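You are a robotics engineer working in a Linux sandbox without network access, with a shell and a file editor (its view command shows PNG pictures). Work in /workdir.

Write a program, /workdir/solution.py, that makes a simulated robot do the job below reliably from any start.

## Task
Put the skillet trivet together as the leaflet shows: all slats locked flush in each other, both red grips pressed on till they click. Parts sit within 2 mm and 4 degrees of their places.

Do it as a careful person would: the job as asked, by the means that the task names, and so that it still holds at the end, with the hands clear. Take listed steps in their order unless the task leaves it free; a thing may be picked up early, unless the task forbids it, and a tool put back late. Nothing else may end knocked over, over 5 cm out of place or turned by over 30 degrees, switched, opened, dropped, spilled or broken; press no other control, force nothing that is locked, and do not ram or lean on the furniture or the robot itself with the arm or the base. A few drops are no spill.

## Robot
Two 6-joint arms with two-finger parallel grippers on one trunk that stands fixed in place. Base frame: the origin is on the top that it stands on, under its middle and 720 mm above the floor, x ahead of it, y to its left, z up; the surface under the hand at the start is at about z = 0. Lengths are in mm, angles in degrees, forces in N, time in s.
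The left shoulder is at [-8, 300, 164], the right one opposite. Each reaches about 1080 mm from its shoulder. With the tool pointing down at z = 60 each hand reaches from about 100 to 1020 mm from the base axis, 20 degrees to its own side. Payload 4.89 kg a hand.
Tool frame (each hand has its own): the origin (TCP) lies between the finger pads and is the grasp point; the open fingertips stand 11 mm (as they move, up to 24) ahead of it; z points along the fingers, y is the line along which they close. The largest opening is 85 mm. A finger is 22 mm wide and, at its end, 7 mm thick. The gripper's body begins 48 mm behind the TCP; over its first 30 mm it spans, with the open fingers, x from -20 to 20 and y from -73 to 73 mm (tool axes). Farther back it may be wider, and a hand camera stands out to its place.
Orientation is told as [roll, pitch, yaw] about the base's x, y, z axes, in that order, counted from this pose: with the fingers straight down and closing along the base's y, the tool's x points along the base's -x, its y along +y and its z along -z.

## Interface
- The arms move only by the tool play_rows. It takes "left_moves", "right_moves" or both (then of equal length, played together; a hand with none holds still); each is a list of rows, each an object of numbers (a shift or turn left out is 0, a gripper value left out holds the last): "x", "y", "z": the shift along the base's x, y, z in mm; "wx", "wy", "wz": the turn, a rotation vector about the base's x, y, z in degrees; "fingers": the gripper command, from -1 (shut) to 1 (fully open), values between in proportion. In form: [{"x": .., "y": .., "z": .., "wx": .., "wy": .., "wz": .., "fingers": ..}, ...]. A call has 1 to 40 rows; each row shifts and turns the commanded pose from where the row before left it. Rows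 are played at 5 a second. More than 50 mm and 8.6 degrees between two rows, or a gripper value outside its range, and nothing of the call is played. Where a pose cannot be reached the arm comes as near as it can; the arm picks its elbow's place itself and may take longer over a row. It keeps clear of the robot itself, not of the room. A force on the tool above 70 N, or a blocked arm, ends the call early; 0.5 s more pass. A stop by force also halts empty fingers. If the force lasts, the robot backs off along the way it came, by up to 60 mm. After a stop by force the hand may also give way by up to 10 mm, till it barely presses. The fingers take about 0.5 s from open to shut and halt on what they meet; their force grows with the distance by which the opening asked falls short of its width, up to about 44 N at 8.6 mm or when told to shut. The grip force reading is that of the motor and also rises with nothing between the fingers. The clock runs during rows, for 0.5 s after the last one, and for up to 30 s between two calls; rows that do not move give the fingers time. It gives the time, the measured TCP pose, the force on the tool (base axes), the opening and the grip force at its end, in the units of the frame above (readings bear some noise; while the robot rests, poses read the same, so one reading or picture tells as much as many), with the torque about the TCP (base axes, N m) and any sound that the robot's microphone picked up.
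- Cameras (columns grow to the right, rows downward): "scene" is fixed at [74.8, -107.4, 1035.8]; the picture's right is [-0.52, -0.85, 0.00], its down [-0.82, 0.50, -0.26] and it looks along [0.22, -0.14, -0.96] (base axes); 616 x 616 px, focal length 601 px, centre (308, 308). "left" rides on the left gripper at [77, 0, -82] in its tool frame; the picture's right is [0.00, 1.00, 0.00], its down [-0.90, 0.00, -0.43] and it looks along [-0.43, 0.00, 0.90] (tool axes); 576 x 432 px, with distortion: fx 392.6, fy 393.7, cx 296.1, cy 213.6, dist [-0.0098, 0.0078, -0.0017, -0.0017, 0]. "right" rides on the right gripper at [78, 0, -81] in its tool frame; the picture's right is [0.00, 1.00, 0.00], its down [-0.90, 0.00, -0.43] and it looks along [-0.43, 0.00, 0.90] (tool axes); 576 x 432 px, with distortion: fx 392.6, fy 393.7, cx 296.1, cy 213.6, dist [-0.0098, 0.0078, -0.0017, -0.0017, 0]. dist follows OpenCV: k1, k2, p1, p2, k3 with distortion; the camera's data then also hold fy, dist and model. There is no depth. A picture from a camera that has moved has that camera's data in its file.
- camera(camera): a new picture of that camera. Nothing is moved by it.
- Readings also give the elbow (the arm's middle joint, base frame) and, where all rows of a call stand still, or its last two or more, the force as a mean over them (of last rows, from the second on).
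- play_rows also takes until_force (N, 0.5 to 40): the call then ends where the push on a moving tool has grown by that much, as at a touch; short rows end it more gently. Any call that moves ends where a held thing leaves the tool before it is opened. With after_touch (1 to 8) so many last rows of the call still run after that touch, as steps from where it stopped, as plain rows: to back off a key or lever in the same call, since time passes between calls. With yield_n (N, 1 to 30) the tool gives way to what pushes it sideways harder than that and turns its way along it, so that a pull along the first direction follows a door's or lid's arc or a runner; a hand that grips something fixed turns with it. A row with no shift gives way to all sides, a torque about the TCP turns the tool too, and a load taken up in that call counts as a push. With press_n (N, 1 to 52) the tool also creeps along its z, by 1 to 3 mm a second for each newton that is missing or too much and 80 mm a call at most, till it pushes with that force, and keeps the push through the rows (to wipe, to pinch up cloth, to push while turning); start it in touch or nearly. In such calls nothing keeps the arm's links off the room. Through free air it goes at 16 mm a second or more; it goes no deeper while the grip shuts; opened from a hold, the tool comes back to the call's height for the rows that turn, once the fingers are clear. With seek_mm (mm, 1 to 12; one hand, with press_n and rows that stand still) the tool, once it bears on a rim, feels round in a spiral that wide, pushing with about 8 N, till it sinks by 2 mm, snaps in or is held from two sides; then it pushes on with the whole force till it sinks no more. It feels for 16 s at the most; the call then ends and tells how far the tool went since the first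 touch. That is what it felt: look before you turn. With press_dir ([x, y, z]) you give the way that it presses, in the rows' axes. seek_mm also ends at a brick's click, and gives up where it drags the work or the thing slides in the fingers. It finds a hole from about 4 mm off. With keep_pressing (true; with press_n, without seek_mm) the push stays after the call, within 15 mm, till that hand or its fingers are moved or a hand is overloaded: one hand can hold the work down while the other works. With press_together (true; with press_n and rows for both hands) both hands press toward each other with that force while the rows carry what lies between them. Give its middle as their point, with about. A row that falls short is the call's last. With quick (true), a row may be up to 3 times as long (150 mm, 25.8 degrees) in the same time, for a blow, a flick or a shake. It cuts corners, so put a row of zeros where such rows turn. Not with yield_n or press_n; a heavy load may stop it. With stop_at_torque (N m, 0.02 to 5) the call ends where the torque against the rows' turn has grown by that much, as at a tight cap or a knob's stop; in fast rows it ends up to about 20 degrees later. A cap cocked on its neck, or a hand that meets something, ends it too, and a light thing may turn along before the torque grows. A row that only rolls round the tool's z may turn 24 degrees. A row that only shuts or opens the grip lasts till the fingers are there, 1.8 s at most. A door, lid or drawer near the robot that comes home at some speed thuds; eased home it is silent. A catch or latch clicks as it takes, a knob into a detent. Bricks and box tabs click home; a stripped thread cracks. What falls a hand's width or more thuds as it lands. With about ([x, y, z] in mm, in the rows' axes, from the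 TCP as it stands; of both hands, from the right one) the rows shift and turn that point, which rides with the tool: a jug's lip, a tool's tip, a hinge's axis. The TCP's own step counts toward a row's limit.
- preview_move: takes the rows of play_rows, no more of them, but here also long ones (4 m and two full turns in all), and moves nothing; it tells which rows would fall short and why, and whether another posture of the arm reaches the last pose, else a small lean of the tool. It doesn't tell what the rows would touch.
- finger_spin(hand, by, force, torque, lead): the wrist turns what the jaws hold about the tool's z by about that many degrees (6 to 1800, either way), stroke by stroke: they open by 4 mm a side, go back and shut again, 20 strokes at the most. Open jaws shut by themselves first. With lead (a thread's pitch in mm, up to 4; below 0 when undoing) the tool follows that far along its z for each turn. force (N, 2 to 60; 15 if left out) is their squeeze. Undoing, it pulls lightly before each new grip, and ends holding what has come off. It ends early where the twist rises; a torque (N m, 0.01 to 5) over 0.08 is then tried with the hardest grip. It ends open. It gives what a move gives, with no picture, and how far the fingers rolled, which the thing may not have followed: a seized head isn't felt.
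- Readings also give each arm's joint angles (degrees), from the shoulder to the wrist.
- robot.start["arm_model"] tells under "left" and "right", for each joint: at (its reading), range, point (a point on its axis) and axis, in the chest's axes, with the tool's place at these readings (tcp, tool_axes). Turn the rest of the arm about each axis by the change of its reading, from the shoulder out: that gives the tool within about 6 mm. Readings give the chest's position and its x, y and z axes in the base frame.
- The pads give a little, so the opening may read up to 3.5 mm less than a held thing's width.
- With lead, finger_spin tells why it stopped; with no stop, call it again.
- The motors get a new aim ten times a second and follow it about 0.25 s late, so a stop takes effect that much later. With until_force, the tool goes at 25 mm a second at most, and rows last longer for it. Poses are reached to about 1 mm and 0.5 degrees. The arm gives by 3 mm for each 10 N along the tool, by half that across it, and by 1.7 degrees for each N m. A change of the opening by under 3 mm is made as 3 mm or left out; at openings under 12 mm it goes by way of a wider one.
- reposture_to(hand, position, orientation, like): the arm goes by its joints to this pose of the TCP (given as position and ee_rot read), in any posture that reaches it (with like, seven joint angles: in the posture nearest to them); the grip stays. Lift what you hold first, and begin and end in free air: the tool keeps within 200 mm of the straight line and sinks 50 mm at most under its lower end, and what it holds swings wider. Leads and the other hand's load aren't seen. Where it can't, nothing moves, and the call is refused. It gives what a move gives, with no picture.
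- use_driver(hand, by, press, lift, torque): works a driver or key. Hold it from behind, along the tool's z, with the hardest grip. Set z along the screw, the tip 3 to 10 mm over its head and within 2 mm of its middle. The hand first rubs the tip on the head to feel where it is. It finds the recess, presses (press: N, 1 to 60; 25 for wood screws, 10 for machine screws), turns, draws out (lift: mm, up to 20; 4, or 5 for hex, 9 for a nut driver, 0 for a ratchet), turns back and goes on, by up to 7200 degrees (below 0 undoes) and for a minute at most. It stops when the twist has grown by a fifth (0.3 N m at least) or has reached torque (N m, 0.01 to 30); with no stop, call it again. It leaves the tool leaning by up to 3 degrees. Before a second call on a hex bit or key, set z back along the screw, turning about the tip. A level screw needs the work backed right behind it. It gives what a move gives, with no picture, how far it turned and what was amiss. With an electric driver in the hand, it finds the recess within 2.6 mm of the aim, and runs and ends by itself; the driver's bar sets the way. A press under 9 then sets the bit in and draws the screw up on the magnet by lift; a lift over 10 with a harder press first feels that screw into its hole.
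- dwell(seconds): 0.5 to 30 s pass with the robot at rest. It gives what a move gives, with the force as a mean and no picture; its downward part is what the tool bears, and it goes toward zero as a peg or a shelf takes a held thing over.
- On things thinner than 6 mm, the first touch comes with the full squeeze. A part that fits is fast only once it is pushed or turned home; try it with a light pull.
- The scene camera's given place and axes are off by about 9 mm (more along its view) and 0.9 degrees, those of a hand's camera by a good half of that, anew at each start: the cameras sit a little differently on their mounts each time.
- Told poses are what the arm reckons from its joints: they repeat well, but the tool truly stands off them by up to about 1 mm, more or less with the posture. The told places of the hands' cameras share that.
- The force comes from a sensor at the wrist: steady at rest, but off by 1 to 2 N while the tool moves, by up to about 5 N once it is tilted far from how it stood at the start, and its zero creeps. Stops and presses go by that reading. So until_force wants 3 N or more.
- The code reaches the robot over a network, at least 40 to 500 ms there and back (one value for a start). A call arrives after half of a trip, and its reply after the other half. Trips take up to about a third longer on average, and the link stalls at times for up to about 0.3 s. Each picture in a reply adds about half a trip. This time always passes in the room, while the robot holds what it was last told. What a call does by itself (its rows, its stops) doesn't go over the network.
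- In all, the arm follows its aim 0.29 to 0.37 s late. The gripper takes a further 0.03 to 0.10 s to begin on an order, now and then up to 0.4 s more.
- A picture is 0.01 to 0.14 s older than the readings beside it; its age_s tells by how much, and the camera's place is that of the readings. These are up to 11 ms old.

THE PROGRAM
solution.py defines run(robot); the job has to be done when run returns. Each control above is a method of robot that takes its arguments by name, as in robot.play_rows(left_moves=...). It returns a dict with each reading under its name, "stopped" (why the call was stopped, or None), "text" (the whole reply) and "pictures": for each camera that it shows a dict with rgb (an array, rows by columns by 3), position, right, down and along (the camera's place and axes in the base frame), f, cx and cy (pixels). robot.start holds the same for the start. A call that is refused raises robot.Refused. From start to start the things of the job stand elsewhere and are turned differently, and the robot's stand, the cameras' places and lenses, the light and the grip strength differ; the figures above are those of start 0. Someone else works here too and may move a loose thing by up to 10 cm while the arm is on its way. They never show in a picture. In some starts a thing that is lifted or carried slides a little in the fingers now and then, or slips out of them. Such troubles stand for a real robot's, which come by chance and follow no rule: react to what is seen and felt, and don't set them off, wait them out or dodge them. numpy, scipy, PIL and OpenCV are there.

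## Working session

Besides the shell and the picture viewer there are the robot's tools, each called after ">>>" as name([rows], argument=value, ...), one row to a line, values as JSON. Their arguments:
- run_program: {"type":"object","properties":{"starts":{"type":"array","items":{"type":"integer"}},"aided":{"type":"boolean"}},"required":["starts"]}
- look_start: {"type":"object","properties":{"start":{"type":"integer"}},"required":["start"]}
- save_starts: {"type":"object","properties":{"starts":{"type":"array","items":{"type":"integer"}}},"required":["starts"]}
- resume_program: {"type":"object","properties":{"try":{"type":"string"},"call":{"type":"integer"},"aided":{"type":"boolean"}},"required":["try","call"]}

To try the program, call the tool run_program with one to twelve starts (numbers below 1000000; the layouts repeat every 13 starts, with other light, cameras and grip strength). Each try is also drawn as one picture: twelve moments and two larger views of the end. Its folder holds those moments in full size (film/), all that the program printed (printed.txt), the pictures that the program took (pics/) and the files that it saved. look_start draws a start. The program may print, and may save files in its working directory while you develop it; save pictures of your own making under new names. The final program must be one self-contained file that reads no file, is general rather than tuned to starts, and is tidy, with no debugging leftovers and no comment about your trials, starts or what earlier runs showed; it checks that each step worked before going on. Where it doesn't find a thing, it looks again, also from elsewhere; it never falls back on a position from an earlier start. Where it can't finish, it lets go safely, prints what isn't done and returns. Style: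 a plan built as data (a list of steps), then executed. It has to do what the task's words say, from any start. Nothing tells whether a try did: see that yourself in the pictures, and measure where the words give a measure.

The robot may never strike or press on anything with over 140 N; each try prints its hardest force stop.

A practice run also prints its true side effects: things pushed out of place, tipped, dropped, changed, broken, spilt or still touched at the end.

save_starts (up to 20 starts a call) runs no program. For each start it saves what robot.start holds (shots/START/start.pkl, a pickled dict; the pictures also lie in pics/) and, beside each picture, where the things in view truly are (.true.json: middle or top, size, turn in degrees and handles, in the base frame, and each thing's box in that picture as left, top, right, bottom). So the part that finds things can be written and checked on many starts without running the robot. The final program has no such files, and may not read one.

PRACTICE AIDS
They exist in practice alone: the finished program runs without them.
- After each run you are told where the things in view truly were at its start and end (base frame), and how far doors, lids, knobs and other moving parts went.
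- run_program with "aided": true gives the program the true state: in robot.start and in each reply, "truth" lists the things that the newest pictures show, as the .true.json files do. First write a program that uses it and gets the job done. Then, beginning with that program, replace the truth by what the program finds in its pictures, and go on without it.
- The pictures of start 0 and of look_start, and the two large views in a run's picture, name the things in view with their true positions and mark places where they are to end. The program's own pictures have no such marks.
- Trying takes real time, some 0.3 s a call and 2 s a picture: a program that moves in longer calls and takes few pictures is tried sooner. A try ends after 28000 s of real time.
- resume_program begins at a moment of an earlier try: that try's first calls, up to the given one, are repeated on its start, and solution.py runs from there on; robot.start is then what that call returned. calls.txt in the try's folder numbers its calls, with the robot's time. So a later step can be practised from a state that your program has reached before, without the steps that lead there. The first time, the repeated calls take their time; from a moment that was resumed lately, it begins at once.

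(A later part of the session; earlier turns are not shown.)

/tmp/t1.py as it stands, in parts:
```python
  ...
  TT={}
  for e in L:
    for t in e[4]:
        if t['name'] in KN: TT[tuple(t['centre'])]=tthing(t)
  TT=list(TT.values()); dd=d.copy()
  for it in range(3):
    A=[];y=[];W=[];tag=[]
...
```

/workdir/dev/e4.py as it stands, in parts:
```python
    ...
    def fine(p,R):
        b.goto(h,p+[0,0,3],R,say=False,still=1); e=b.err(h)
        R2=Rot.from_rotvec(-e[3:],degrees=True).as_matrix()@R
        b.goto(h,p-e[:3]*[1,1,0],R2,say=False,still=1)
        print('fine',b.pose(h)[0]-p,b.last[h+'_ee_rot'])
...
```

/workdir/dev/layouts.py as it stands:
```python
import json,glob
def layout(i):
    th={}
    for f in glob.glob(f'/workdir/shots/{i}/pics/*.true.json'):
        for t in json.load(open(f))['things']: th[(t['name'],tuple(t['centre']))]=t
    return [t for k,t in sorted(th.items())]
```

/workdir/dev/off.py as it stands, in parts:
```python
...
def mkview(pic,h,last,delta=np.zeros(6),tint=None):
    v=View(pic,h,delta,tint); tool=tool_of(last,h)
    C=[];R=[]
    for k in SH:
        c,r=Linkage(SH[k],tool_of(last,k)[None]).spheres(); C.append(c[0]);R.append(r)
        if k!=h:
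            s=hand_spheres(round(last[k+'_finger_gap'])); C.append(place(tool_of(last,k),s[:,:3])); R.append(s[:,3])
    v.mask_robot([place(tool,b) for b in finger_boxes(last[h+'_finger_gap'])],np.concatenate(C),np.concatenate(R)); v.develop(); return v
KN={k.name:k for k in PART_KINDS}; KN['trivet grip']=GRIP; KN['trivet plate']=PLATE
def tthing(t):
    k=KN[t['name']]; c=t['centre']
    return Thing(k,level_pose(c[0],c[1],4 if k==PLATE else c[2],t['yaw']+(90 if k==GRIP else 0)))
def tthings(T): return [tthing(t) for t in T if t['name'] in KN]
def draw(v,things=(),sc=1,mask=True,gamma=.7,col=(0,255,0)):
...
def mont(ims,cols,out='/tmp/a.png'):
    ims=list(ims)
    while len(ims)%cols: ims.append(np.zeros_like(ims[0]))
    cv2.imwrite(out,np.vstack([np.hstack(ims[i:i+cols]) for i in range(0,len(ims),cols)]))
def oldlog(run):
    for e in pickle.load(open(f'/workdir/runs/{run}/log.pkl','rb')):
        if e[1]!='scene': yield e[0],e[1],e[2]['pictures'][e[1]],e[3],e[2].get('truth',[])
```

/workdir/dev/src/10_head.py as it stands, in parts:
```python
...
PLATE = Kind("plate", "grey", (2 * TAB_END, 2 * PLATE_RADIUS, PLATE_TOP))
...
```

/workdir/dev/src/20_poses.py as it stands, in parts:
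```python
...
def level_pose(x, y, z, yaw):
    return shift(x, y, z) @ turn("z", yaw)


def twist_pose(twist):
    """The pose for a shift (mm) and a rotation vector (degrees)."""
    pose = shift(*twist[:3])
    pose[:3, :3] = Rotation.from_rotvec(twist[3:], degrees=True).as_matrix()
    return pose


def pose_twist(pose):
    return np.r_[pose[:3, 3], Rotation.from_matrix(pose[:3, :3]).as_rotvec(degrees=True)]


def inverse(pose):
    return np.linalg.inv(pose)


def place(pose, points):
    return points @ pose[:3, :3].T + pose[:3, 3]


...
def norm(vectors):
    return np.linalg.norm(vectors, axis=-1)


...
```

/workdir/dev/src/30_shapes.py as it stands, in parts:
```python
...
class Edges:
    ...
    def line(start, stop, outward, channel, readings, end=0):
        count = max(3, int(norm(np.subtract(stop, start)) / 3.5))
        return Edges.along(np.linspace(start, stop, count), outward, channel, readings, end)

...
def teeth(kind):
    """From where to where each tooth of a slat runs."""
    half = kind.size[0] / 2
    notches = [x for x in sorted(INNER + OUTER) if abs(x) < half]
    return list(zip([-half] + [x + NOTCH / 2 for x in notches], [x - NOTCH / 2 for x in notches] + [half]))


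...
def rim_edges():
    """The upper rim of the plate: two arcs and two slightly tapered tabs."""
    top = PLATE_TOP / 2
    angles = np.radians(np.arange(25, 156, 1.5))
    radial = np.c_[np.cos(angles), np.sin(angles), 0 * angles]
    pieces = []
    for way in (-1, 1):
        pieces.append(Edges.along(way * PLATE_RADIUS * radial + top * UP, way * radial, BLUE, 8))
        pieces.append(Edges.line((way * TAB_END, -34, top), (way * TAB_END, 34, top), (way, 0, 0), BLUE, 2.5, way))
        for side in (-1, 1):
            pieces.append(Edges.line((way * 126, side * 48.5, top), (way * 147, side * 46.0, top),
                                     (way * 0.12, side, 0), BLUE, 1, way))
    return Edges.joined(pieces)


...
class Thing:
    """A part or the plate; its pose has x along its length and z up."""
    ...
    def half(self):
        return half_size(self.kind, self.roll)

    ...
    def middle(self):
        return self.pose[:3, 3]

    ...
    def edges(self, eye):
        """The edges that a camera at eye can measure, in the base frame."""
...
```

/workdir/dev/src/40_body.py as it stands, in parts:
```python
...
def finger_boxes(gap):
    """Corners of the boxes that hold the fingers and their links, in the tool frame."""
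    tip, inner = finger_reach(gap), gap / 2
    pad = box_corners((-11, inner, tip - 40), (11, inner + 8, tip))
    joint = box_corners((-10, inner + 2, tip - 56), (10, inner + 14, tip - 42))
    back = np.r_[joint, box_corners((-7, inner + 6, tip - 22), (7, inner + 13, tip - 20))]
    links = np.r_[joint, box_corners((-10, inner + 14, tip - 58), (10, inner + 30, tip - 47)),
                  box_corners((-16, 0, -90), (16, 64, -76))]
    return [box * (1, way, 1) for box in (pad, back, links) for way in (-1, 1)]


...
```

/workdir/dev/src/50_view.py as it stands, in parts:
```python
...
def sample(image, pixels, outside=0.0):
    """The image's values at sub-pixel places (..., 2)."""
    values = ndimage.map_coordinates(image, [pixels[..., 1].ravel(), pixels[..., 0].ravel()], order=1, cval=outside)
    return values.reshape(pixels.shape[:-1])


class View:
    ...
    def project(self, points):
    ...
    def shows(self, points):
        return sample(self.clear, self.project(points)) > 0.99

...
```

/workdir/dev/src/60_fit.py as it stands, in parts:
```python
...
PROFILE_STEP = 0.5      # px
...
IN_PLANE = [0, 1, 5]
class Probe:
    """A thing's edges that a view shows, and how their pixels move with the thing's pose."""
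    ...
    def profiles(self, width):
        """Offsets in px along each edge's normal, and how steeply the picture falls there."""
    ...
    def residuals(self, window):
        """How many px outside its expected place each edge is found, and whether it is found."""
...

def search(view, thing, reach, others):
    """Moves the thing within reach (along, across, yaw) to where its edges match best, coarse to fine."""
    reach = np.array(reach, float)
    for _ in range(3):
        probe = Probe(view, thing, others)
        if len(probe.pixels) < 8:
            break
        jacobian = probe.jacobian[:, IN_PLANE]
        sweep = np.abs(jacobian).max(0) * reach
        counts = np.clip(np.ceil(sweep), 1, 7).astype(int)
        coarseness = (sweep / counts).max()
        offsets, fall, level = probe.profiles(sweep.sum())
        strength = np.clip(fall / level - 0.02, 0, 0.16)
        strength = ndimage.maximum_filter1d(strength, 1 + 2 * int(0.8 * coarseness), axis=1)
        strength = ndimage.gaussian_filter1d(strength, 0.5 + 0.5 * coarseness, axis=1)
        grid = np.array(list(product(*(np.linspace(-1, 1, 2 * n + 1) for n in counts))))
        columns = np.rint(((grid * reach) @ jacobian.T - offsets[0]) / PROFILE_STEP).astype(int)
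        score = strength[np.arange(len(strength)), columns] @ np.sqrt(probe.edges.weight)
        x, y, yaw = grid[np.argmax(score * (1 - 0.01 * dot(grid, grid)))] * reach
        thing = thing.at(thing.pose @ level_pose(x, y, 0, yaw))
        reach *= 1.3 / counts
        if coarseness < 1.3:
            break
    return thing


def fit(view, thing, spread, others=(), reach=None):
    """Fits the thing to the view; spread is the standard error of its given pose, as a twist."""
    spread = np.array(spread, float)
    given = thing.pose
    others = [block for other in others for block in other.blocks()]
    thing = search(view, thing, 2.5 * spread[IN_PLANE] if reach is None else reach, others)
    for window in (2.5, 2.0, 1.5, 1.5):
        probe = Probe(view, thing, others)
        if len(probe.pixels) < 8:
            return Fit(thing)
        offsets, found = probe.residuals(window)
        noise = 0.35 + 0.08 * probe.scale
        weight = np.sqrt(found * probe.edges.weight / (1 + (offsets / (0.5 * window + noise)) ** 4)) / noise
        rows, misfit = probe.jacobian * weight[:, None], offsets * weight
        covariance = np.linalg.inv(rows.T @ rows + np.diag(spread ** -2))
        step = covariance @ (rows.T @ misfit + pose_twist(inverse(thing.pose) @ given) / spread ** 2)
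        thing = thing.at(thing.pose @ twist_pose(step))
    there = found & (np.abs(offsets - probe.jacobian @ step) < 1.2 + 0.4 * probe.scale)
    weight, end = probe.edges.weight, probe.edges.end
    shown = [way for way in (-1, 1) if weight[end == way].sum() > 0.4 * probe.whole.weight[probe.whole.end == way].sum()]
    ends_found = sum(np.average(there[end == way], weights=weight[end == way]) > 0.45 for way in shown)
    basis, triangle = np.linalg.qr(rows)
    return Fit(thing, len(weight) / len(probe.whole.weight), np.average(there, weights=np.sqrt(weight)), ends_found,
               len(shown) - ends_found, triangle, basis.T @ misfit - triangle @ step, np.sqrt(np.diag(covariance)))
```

View /tmp/a.png

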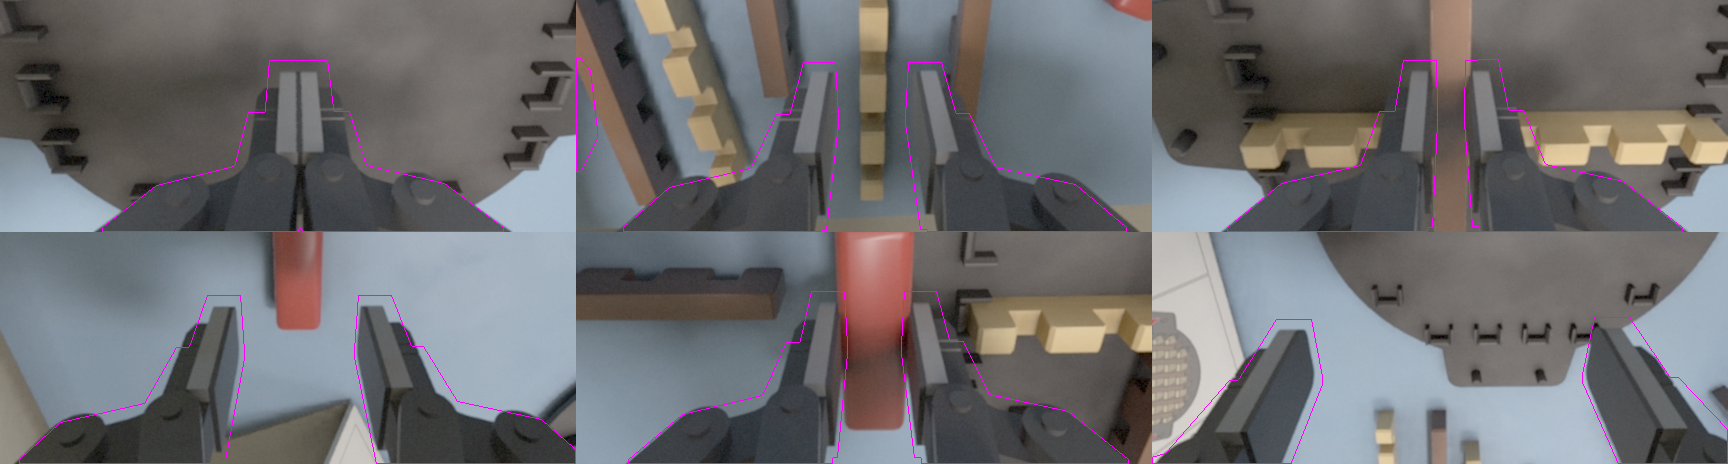

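```bash
cd /workdir; sed -i 's/box_corners((-7, inner + 6, tip - 22), (7, inner + 13, tip - 20))/box_corners((-8, inner + 6, tip - 14), (8, inner + 13, tip - 12))/; s/(10, inner + 30, tip - 47))/(10, inner + 32, tip - 45))/' dev/src/40_body.py
cat >> dev/off.py <<'E'
exec(open('/workdir/dev/layouts.py').read())
E
python3 - <<'E'
s=open('/tmp/t1.py').read()
s=s.replace("""  TT={}
  for e in L:
    for t in e[4]:
        if t['name'] in KN: TT[tuple(t['centre'])]=tthing(t)
  TT=list(TT.values()); dd""","  TT=tthings(layout(4)); dd")
open('/tmp/t1.py','w').write(s)
E
python3 /tmp/t1.py
```

```text
gamma [-1.32 -2.31 -3.06  0.06  0.39  0.18]
   pale far      267 px 0.29 mm -0.09 at1.5 0.16 sd 0.24
   pale near     201 px 0.02 mm 0.20 at1.5 0.32 sd 0.59
   pale near end 68 px -0.50 mm 0.16 at1.5 -0.27 sd 0.19
   dark far      455 px -0.10 mm -0.04 at1.5 -0.16 sd 0.26
   dark near     379 px 0.08 mm -0.16 at1.5 -0.16 sd 0.27
   dark near end 54 px -0.67 mm -0.14 at1.5 -0.88 sd 0.24
   red far      150 px -0.56 mm -0.04 at1.5 -0.61 sd 0.22
   red far  end 37 px -0.72 mm 0.14 at1.5 -0.51 sd 0.49
   grey far      1859 px -0.15 mm 0.02 at1.5 -0.12 sd 0.36
   grey far  end 547 px -0.14 mm -0.46 at1.5 -0.83 sd 0.39
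   grey near     21 px 1.84 mm 0.04 at1.5 1.90 sd 0.69
   grey near end 36 px 0.17 mm 0.12 at1.5 0.35 sd 0.96
   cross far      172 px 0.83 mm 0.24 at1.5 1.20 sd 0.42
   cross near     152 px -0.46 mm -0.01 at1.5 -0.48 sd 0.27
linear [-1.37 -2.3  -3.08  0.07  0.39  0.19]
   pale far      267 px -0.12 mm -0.08 at1.5 -0.24 sd 0.22
   pale near     210 px -0.04 mm -0.07 at1.5 -0.14 sd 0.43
   pale near end 68 px -1.01 mm 0.28 at1.5 -0.58 sd 0.22
   dark far      461 px -0.28 mm 0.58 at1.5 0.58 sd 0.46
   dark near     364 px 0.09 mm -0.24 at1.5 -0.27 sd 0.32
   dark near end 54 px -0.27 mm -0.07 at1.5 -0.37 sd 0.39
   red far      114 px 0.06 mm 0.11 at1.5 0.22 sd 0.31
   red far  end 26 px 0.12 mm -0.00 at1.5 0.12 sd 0.56
   grey far      1828 px 0.26 mm -0.00 at1.5 0.26 sd 0.36
   grey far  end 547 px 0.19 mm -0.45 at1.5 -0.48 sd 0.40
   grey near     11 px 2.43 mm 0.04 at1.5 2.49 sd 0.21
   grey near end 36 px 0.89 mm 0.07 at1.5 0.99 sd 1.08
   cross far      180 px 0.33 mm 0.22 at1.5 0.66 sd 0.54
   cross near     152 px -0.73 mm 0.00 at1.5 -0.73 sd 0.28
```

```bash
cd /workdir; sed -i 's/^CHAMFER = 1.5  .*/CHAMFER = 0.6           # how far under its top a slat'"'"'s eased cross edges seem to lie/' dev/src/10_head.py; cat > /tmp/t2.py <<'E'
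exec(open('/workdir/dev/off.py').read())
d=np.array([-1.32,-2.31,-3.06,.06,.39,.18])
L=[e for e in oldlog('004_start4') if e[0]=='cal']
P=Thing(PLATE,level_pose(266.95,-60.35,4,-89.94)); R=[]
for e in L:
    v=mkview(e[2],e[1],e[3],d,(.32,.17)); f=fit(v,P,[2,2,.5,.1,.1,1.5])
    print(np.round(v.eye),pose_twist(inverse(P.pose)@f.thing.pose),'%.2f %.2f'%(f.in_view,f.support),f.spread[IN_PLANE])
    p=Probe(v,P,[]); o,ok=p.residuals(2.); q=place(inverse(P.pose),p.edges.points)
    R+=[(abs(a[0]),abs(a[1]),a[2],b/s,en) for a,b,s,k,en in zip(q,o,p.scale,ok,p.edges.end) if k]
R=np.array(R); far=R[:,2]>0
print('arc',np.median(R[far&(R[:,4]==0),3]),'end',np.median(R[far&(R[:,0]>157),3]))
for x in np.unique(R[(R[:,4]!=0)&(R[:,0]<157),0].round()): print(x,np.median(R[far&(R[:,4]!=0)&(abs(R[:,0]-x)<.6),3]))
E
python3 /tmp/t2.py
```

```text
[192. -61. 333.] [-0.04  0.36 -0.7   0.05 -0.01  0.14] 0.75 1.00 [0.16 0.19 0.13]
[241. -61. 233.] [-0.05  0.12 -0.4   0.08  0.01  0.11] 0.48 1.00 [0.23 0.23 0.11]
[ 263. -110.  233.] [ 0.14  0.18 -0.32  0.   -0.06  0.05] 0.52 1.00 [0.24 0.28 0.17]
[ 313. -130.  233.] [ 0.45  0.06 -0.18  0.   -0.07 -0.03] 0.54 0.98 [0.33 0.18 0.14]
[ 313. -179.  333.] [ 0.52  0.11 -0.45 -0.05 -0.05  0.13] 0.89 0.99 [0.18 0.13 0.11]
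[ 383. -129.  283.] [ 0.07  0.02 -0.57 -0.09 -0.03  0.11] 0.95 0.90 [0.16 0.15 0.13]
[ 313. -100.  183.] [ 0.01  0.38 -0.16 -0.01 -0.07  0.23] 0.41 0.98 [0.38 0.22 0.16]
[271. -60. 182.] [ 0.01  0.09 -0.01  0.03  0.    0.01] 0.38 1.00 [0.24 0.34 0.19]
[261. -11. 233.] [ 0.21  0.46 -0.26  0.01  0.06  0.22] 0.53 1.00 [0.24 0.26 0.16]
[310.  11. 233.] [ 0.11  0.15 -0.34  0.01  0.08  0.12] 0.56 1.00 [0.3  0.18 0.14]
[310.  61. 333.] [ 0.43  0.13 -0.32 -0.04  0.06 -0.03] 0.89 1.00 [0.17 0.12 0.11]
[382.  13. 283.] [ 0.03  0.33 -0.51 -0.09  0.03  0.01] 0.95 0.98 [0.15 0.14 0.13]
[310. -39. 143.] [-0.07  0.46 -0.24 -0.01  0.06 -0.2 ] 0.34 0.94 [0.45 0.27 0.16]
[291. -60. 142.] [-0.13  0.29 -0.09  0.    0.   -0.  ] 0.30 1.00 [0.28 0.43 1.5 ]
[275. -60. 259.] [-0.31  0.32 -0.7  -0.    0.01  0.12] 0.77 1.00 [0.17 0.12 0.07]
[208. -60. 201.] [ 0.12 -0.57  0.37  0.07 -0.    0.16] 0.42 0.99 [0.3  0.35 0.11]
[232. -95. 225.] [-0.    0.64 -0.8  -0.   -0.06  0.18] 0.41 0.99 [0.31 0.37 0.18]
[231. -24. 226.] [ 0.05  0.84 -0.54 -0.    0.05 -0.07] 0.41 1.00 [0.32 0.38 0.18]
arc 0.00573030762964878 end -0.5617155353449168
126.0 -0.3331437239347466
130.0 -0.36156841835948716
134.0 -0.5156464335746138
139.0 -0.7003103227100926
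143.0 -0.7790110524672518
147.0 -0.8512921482285873
```

```bash
cd /workdir; python3 - <<'E'
s=open('dev/src/30_shapes.py').read()
s=s.replace("    top = PLATE_TOP / 2\n    angles","    top, end = PLATE_TOP / 2 - 0.4, TAB_END - 0.5\n    angles")
s=s.replace("Edges.line((way * TAB_END, -34, top), (way * TAB_END, 34, top)","Edges.line((way * end, -34, top), (way * end, 34, top)")
s=s.replace("(way * 126, side * 48.5, top), (way * 147, side * 46.0, top)","(way * 126, side * 48.2, top), (way * 147, side * 45.2, top)").replace("(way * 0.12, side, 0)","(way * 0.14, side, 0)")
open('dev/src/30_shapes.py','w').write(s)
E
cat >> dev/off.py <<'E'
def allpics():
    for i in range(13):
        s=pickle.load(open(f'/workdir/shots/{i}/start.pkl','rb'))
        for h in('left','right'): yield f's{i}{h[0]}',h,s['pictures'][h],s,tthings(layout(i))
    for r in (0,2,3,5,9,11):
        for k,(n,h,pic,last,T) in enumerate(oldlog(f'007_start{r}')): yield f'r{r}.{k}{h[0]}',h,pic,last,tthings(T)
E
cat > /tmp/t3.py <<'E'
exec(open('/workdir/dev/off.py').read())
import matplotlib; matplotlib.use('Agg'); import matplotlib.pyplot as plt
S=[];tints=[];ims=[]
for n,h,pic,last,T in allpics():
    v=mkview(pic,h,last); tints.append(v.table_tint)
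    if len(tints)%5==0:
        im=v.rgb[...,::-1].copy(); im[v.table>0]=(255,200,0); ims.append(cv2.resize(im,None,fx=.6,fy=.6,interpolation=cv2.INTER_AREA))
    tl=np.median(v.light[v.table>0]) if v.table.any() else 0
    for t in T:
        if not v.shows(t.middle[None])[0]: continue
        f=fit(v,t,[6,6,5,.6,.6,1.5],[o for o in T if o is not t and o.kind!=PLATE])
        if f.in_view>.6 and not f.good: print(n,t.kind.name,t.middle,'%.2f %.2f'%(f.in_view,f.support),f.ends_found,f.ends_missing)
        if not f.good or t.kind==PLATE: continue
        xs=[(a+b)/2 for a,b in teeth(t.kind)] if t.kind!=GRIP else np.linspace(-30,30,7)
        P=place(f.thing.pose,np.array([(x,0,t.half[2]) for x in xs])); P=P[v.shows(P)]; px=v.project(P)
        if len(P)>2: S.append((['pale','dark','red'].index(t.kind.colour),*[np.median(sample(a,px)) for a in(v.warmth,v.yellow,v.light-tl)]))
S=np.array(S); print(np.percentile(tints,[0,10,50,90,100],axis=0))
fig,ax=plt.subplots(1,2,figsize=(12,5))
for k,c in enumerate(('orange','k','r')): ax[0].plot(*S[S[:,0]==k][:,[1,2]].T,'.',c=c); ax[1].plot(*S[S[:,0]==k][:,[3,2]].T,'.',c=c)
ax[0].grid();ax[1].grid();plt.savefig('/tmp/b.png'); mont(ims,5)
E
python3 /tmp/t3.py
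```

```text
Traceback (most recent call last):
  File "/tmp/t3.py", line 2, in <module>
    import matplotlib; matplotlib.use('Agg'); import matplotlib.pyplot as plt
    ^^^^^^^^^^^^^^^^^
ModuleNotFoundError: No module named 'matplotlib'
```

View /tmp/b.png

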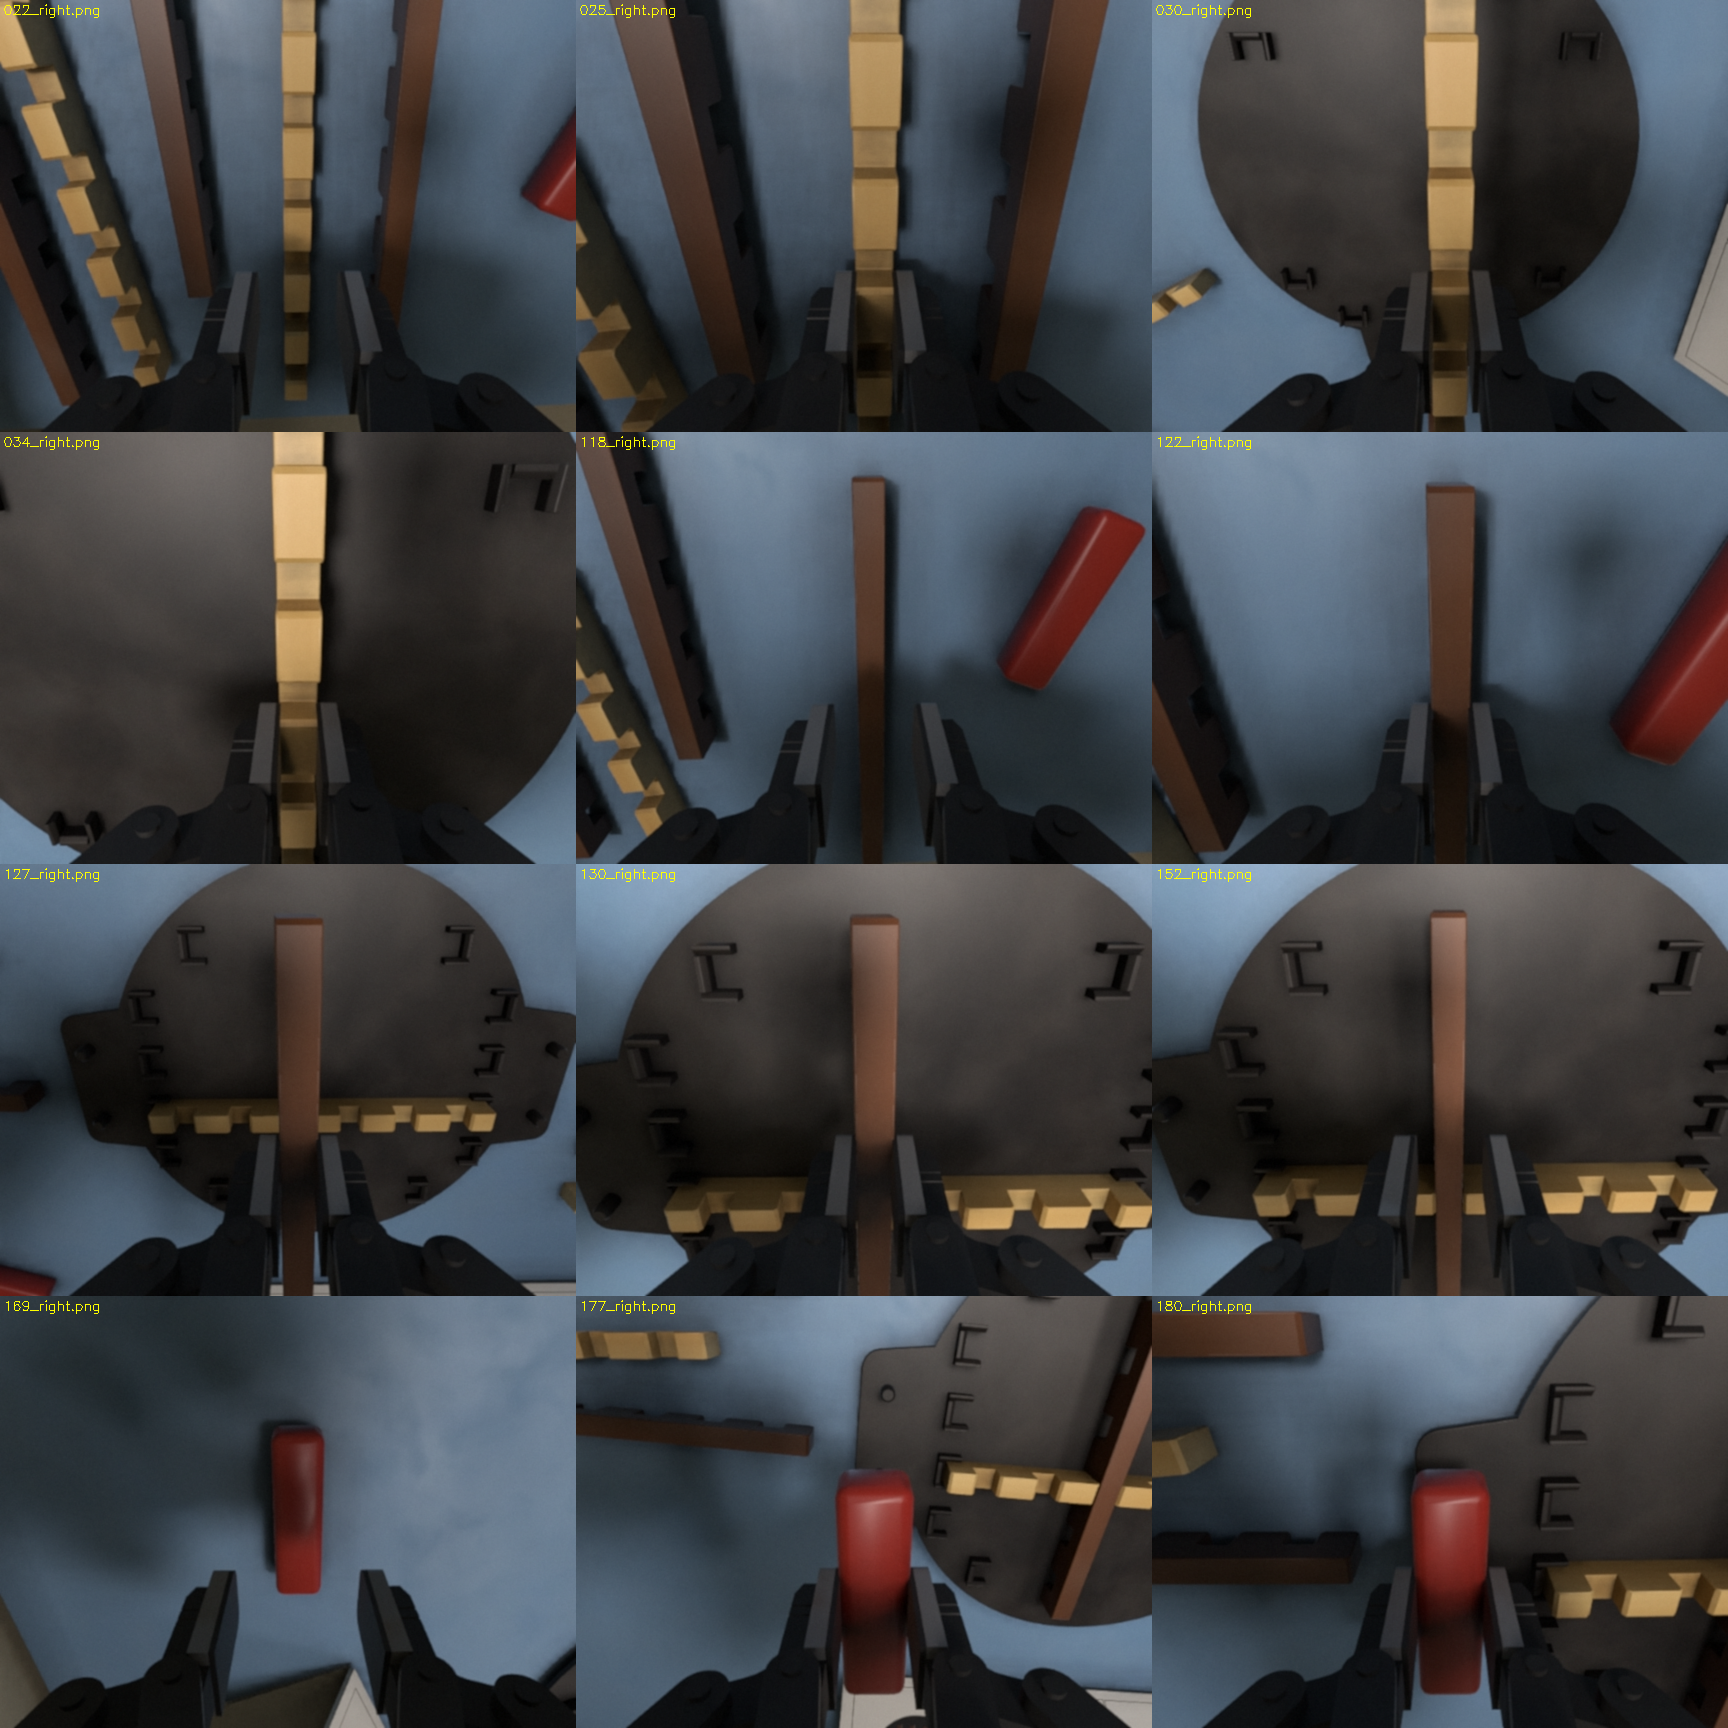

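View /tmp/a.png

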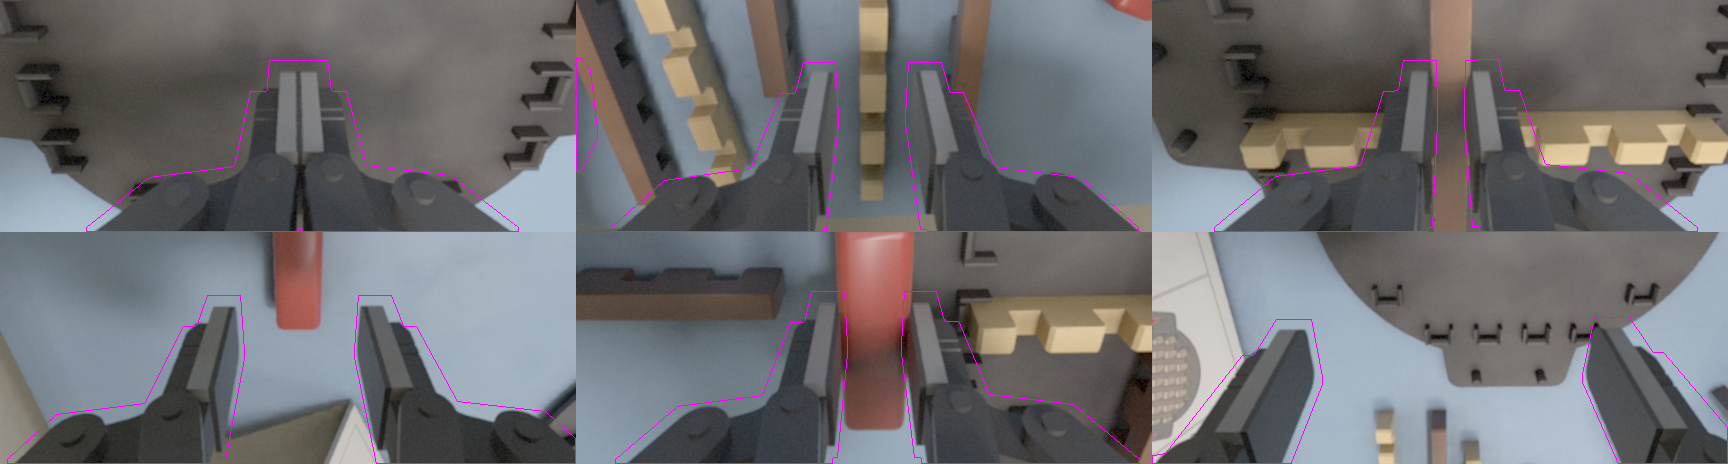

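```bash
cd /workdir; python3 - <<'E'
s=open('/tmp/t3.py').read()
s=s.replace("import matplotlib; matplotlib.use('Agg'); import matplotlib.pyplot as plt\n","")
s=s[:s.index("fig,ax")]+"for k in range(3): print(k,(S[:,0]==k).sum(),'\\n',np.percentile(S[S[:,0]==k][:,1:],[0,3,50,97,100],axis=0).T)\nmont(ims,5)\n"
open('/tmp/t3.py','w').write(s)
E
python3 /tmp/t3.py
```

```text
s3r red grip [ 325. -583.   10.] 1.00 0.94 1 1
s5l long pale slat [412. -16.  11.] 1.00 0.57 0 2
s8l long dark slat [381. -66.  11.] 1.00 0.94 1 1
s10l red grip [540. 277.  10.] 1.00 0.93 1 1
r2.4r long dark slat [ 192. -432.   11.] 0.87 0.93 1 1
r3.0l red grip [432. -85.  10.] 1.00 0.91 1 1
r5.0l plate [ 346. -309.    4.] 0.92 0.46 1 1
r5.0l short pale slat [274.  30.  11.] 1.00 0.48 0 2
r5.0l long dark slat [192.   3.  11.] 1.00 0.81 0 2
r5.0l long pale slat [327. -22.  11.] 1.00 0.59 1 1
r5.0l long dark slat [377.   8.  11.] 0.98 0.86 0 1
r5.0l long pale slat [412. -16.  11.] 1.00 0.61 0 2
r5.0l short dark slat [  33. -197.   11.] 0.71 0.87 0 1
r5.1l long dark slat [377.   8.  11.] 1.00 0.88 1 1
r5.1l short dark slat [  33. -197.   11.] 1.00 0.37 2 0
r5.2l long pale slat [327. -22.  11.] 1.00 0.54 0 2
r5.2l long pale slat [412. -16.  11.] 1.00 0.34 0 2
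r9.0l long dark slat [147. -69.  11.] 1.00 0.93 1 1
r9.0l long dark slat [110. -88.  11.] 1.00 0.93 1 1
r9.0l long pale slat [403.  -4.  11.] 1.00 0.74 1 1
r9.0l short dark slat [263. -15.  11.] 1.00 0.92 1 1
r9.0l red grip [ 328. -108.   10.] 1.00 0.94 1 1
r9.1l long dark slat [147. -69.  11.] 1.00 0.94 1 1
r9.1l short dark slat [263. -15.  11.] 1.00 0.92 1 1
r9.1l red grip [ 328. -108.   10.] 1.00 0.59 2 0
r9.6r red grip [ 501. -607.   10.] 1.00 0.52 1 1
r11.5r red grip [ 134. -219.   10.] 1.00 0.67 1 1
[[0.14 0.09]
 [0.19 0.12]
 [0.25 0.16]
 [0.34 0.2 ]
 [0.39 0.25]]
0 128 
 [[ 0.47  0.61  0.86  1.02  1.05]
 [ 0.08  0.09  0.13  0.16  0.17]
 [-0.38 -0.08  0.28  0.48  0.5 ]]
1 118 
 [[ 0.51  0.57  0.81  1.05  1.08]
 [-0.05 -0.04 -0.03  0.02  0.06]
 [-1.38 -1.09 -0.53 -0.17 -0.08]]
2 52 
 [[ 0.91  0.94  1.43  1.61  1.61]
 [-0.38 -0.37 -0.33 -0.23 -0.21]
 [-1.47 -1.34 -0.85 -0.41 -0.12]]
```

```bash
cd /workdir; python3 - <<'E'
s=open('dev/src/60_fit.py').read()
a=s.index("def search("); b=s.index("def fit(")
s=s[:a]+'''def search(view, thing, reach, others):
    """Moves the thing within reach (along, across, up, yaw) to where its edges match best, coarse to fine."""
    reach = np.array(reach, float)
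    for _ in range(3):
        probe = Probe(view, thing, others)
        if len(probe.pixels) < 8:
            break
        sight = place(inverse(thing.pose), view.eye) - place(inverse(thing.pose), probe.edges.points).mean(0)
        moves = np.eye(6)[[0, 1, 2, 5]]
        moves[2, :2] = sight[:2] / max(sight[2], 0.5 * norm(sight))
        jacobian = probe.jacobian @ moves.T
        sweep = np.abs(jacobian).max(0) * reach
        counts = np.clip(np.rint(sweep), [1, 1, 0, 1], [7, 7, 2, 5]).astype(int)
        coarseness = (sweep / np.maximum(counts, 1)).max()
        offsets, fall, level = probe.profiles(sweep.sum())
        strength = np.clip(fall / level - 0.02, 0, 0.16)
        strength = ndimage.maximum_filter1d(strength, 1 + 2 * int(0.8 * coarseness), axis=1)
        strength = ndimage.gaussian_filter1d(strength, 0.5 + 0.5 * coarseness, axis=1)
        grid = np.stack(np.meshgrid(*(np.arange(-n, n + 1) / max(n, 1) for n in counts)), -1).reshape(-1, 4)
        columns = np.rint(((grid * reach) @ jacobian.T - offsets[0]) / PROFILE_STEP).astype(int)
        score = strength[np.arange(len(strength)), columns] @ np.sqrt(probe.edges.weight)
        best = grid[np.argmax(score * (1 - 0.01 * dot(grid, grid)))]
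        thing = thing.at(thing.pose @ twist_pose(best * reach @ moves))
        reach *= np.minimum(1.3 / np.maximum(counts, 1), 1)
        if coarseness < 1.5:
            break
    return thing


'''+s[b:]
s=s.replace("2.5 * spread[IN_PLANE] if reach is None else reach","2.5 * spread[[0, 1, 2, 5]] if reach is None else reach")
open('dev/src/60_fit.py','w').write(s)
s=open('/tmp/t3.py').read()
s=s.replace("f.ends_found,f.ends_missing)\n","f.ends_found,f.ends_missing,pose_twist(inverse(t.pose)@f.thing.pose)); c=(v.project(t.middle)*2).astype(int); bad.append(np.pad(draw(v,[f.thing],2),((220,220),(220,220),(0,0)))[c[1]:c[1]+440,c[0]:c[0]+440])\n").replace("S=[];","bad=[];S=[];")+"mont(bad[:12],4,'/tmp/b.png')\n"
open('/tmp/t3.py','w').write(s)
E
time python3 /tmp/t3.py | head -20
```

```text
s3r red grip [ 325. -583.   10.] 1.00 0.94 1 1 [-3.67 -2.74 -4.45  0.19 -0.04  0.04]
s5l long pale slat [412. -16.  11.] 1.00 0.66 1 1 [ 5.69 15.62  5.68 -0.02 -0.04  0.4 ]
s10l red grip [540. 277.  10.] 1.00 0.91 1 1 [ 6.8   0.68 -1.9  -0.33 -0.19 -0.14]
r3.0l red grip [432. -85.  10.] 1.00 0.91 1 1 [-6.58 -0.84 -6.67 -0.26 -0.08 -0.26]
r5.0l short pale slat [274.  30.  11.] 1.00 0.52 1 1 [-5.67  0.33 14.92 -0.02 -0.38  0.24]
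r5.0l long pale slat [327. -22.  11.] 1.00 0.59 1 1 [ 0.3  -7.66  0.81  0.02  0.01  0.4 ]
r5.0l long pale slat [412. -16.  11.] 1.00 0.61 0 2 [-13.79  -7.5   -0.21   0.03  -0.04   0.27]
r5.0l short dark slat [  33. -197.   11.] 0.71 0.87 0 1 [ 0.16  7.13  3.66 -0.04  0.15 -1.17]
r5.1l long dark slat [377.   8.  11.] 1.00 0.88 1 1 [ 2.79 16.7   0.96 -0.05  0.07  4.21]
r5.1l short dark slat [  33. -197.   11.] 1.00 0.40 2 0 [ 0.92  6.99  0.47 -0.03 -0.23 -0.39]
r5.2l long pale slat [327. -22.  11.] 1.00 0.54 0 2 [-0.21 17.35  1.77 -0.03 -0.02  0.69]
r5.2l long pale slat [412. -16.  11.] 1.00 0.34 0 2 [-8.02 14.91  2.8  -0.01 -0.01  0.35]
r9.0l long dark slat [147. -69.  11.] 1.00 0.93 1 1 [-0.8   6.66 -5.5   0.14 -0.01 -0.25]
r9.0l red grip [ 328. -108.   10.] 1.00 0.94 1 1 [  6.25   2.77 -14.76  -0.26   0.24   0.62]
r9.1l red grip [ 328. -108.   10.] 1.00 0.59 2 0 [  3.45  -5.64 -11.26  -0.1    0.14   0.63]
r9.6r red grip [ 501. -607.   10.] 1.00 0.52 1 1 [ 1.28 -1.13 -1.85  0.01 -0.04  0.14]
r11.5r red grip [ 134. -219.   10.] 1.00 0.67 1 1 [ 1.66 -0.44  0.78 -0.1  -0.17  0.52]
[[0.14 0.09]
 [0.19 0.12]
 [0.25 0.16]
real	0m12.533s
user	0m23.933s
sys	0m0.481s
```

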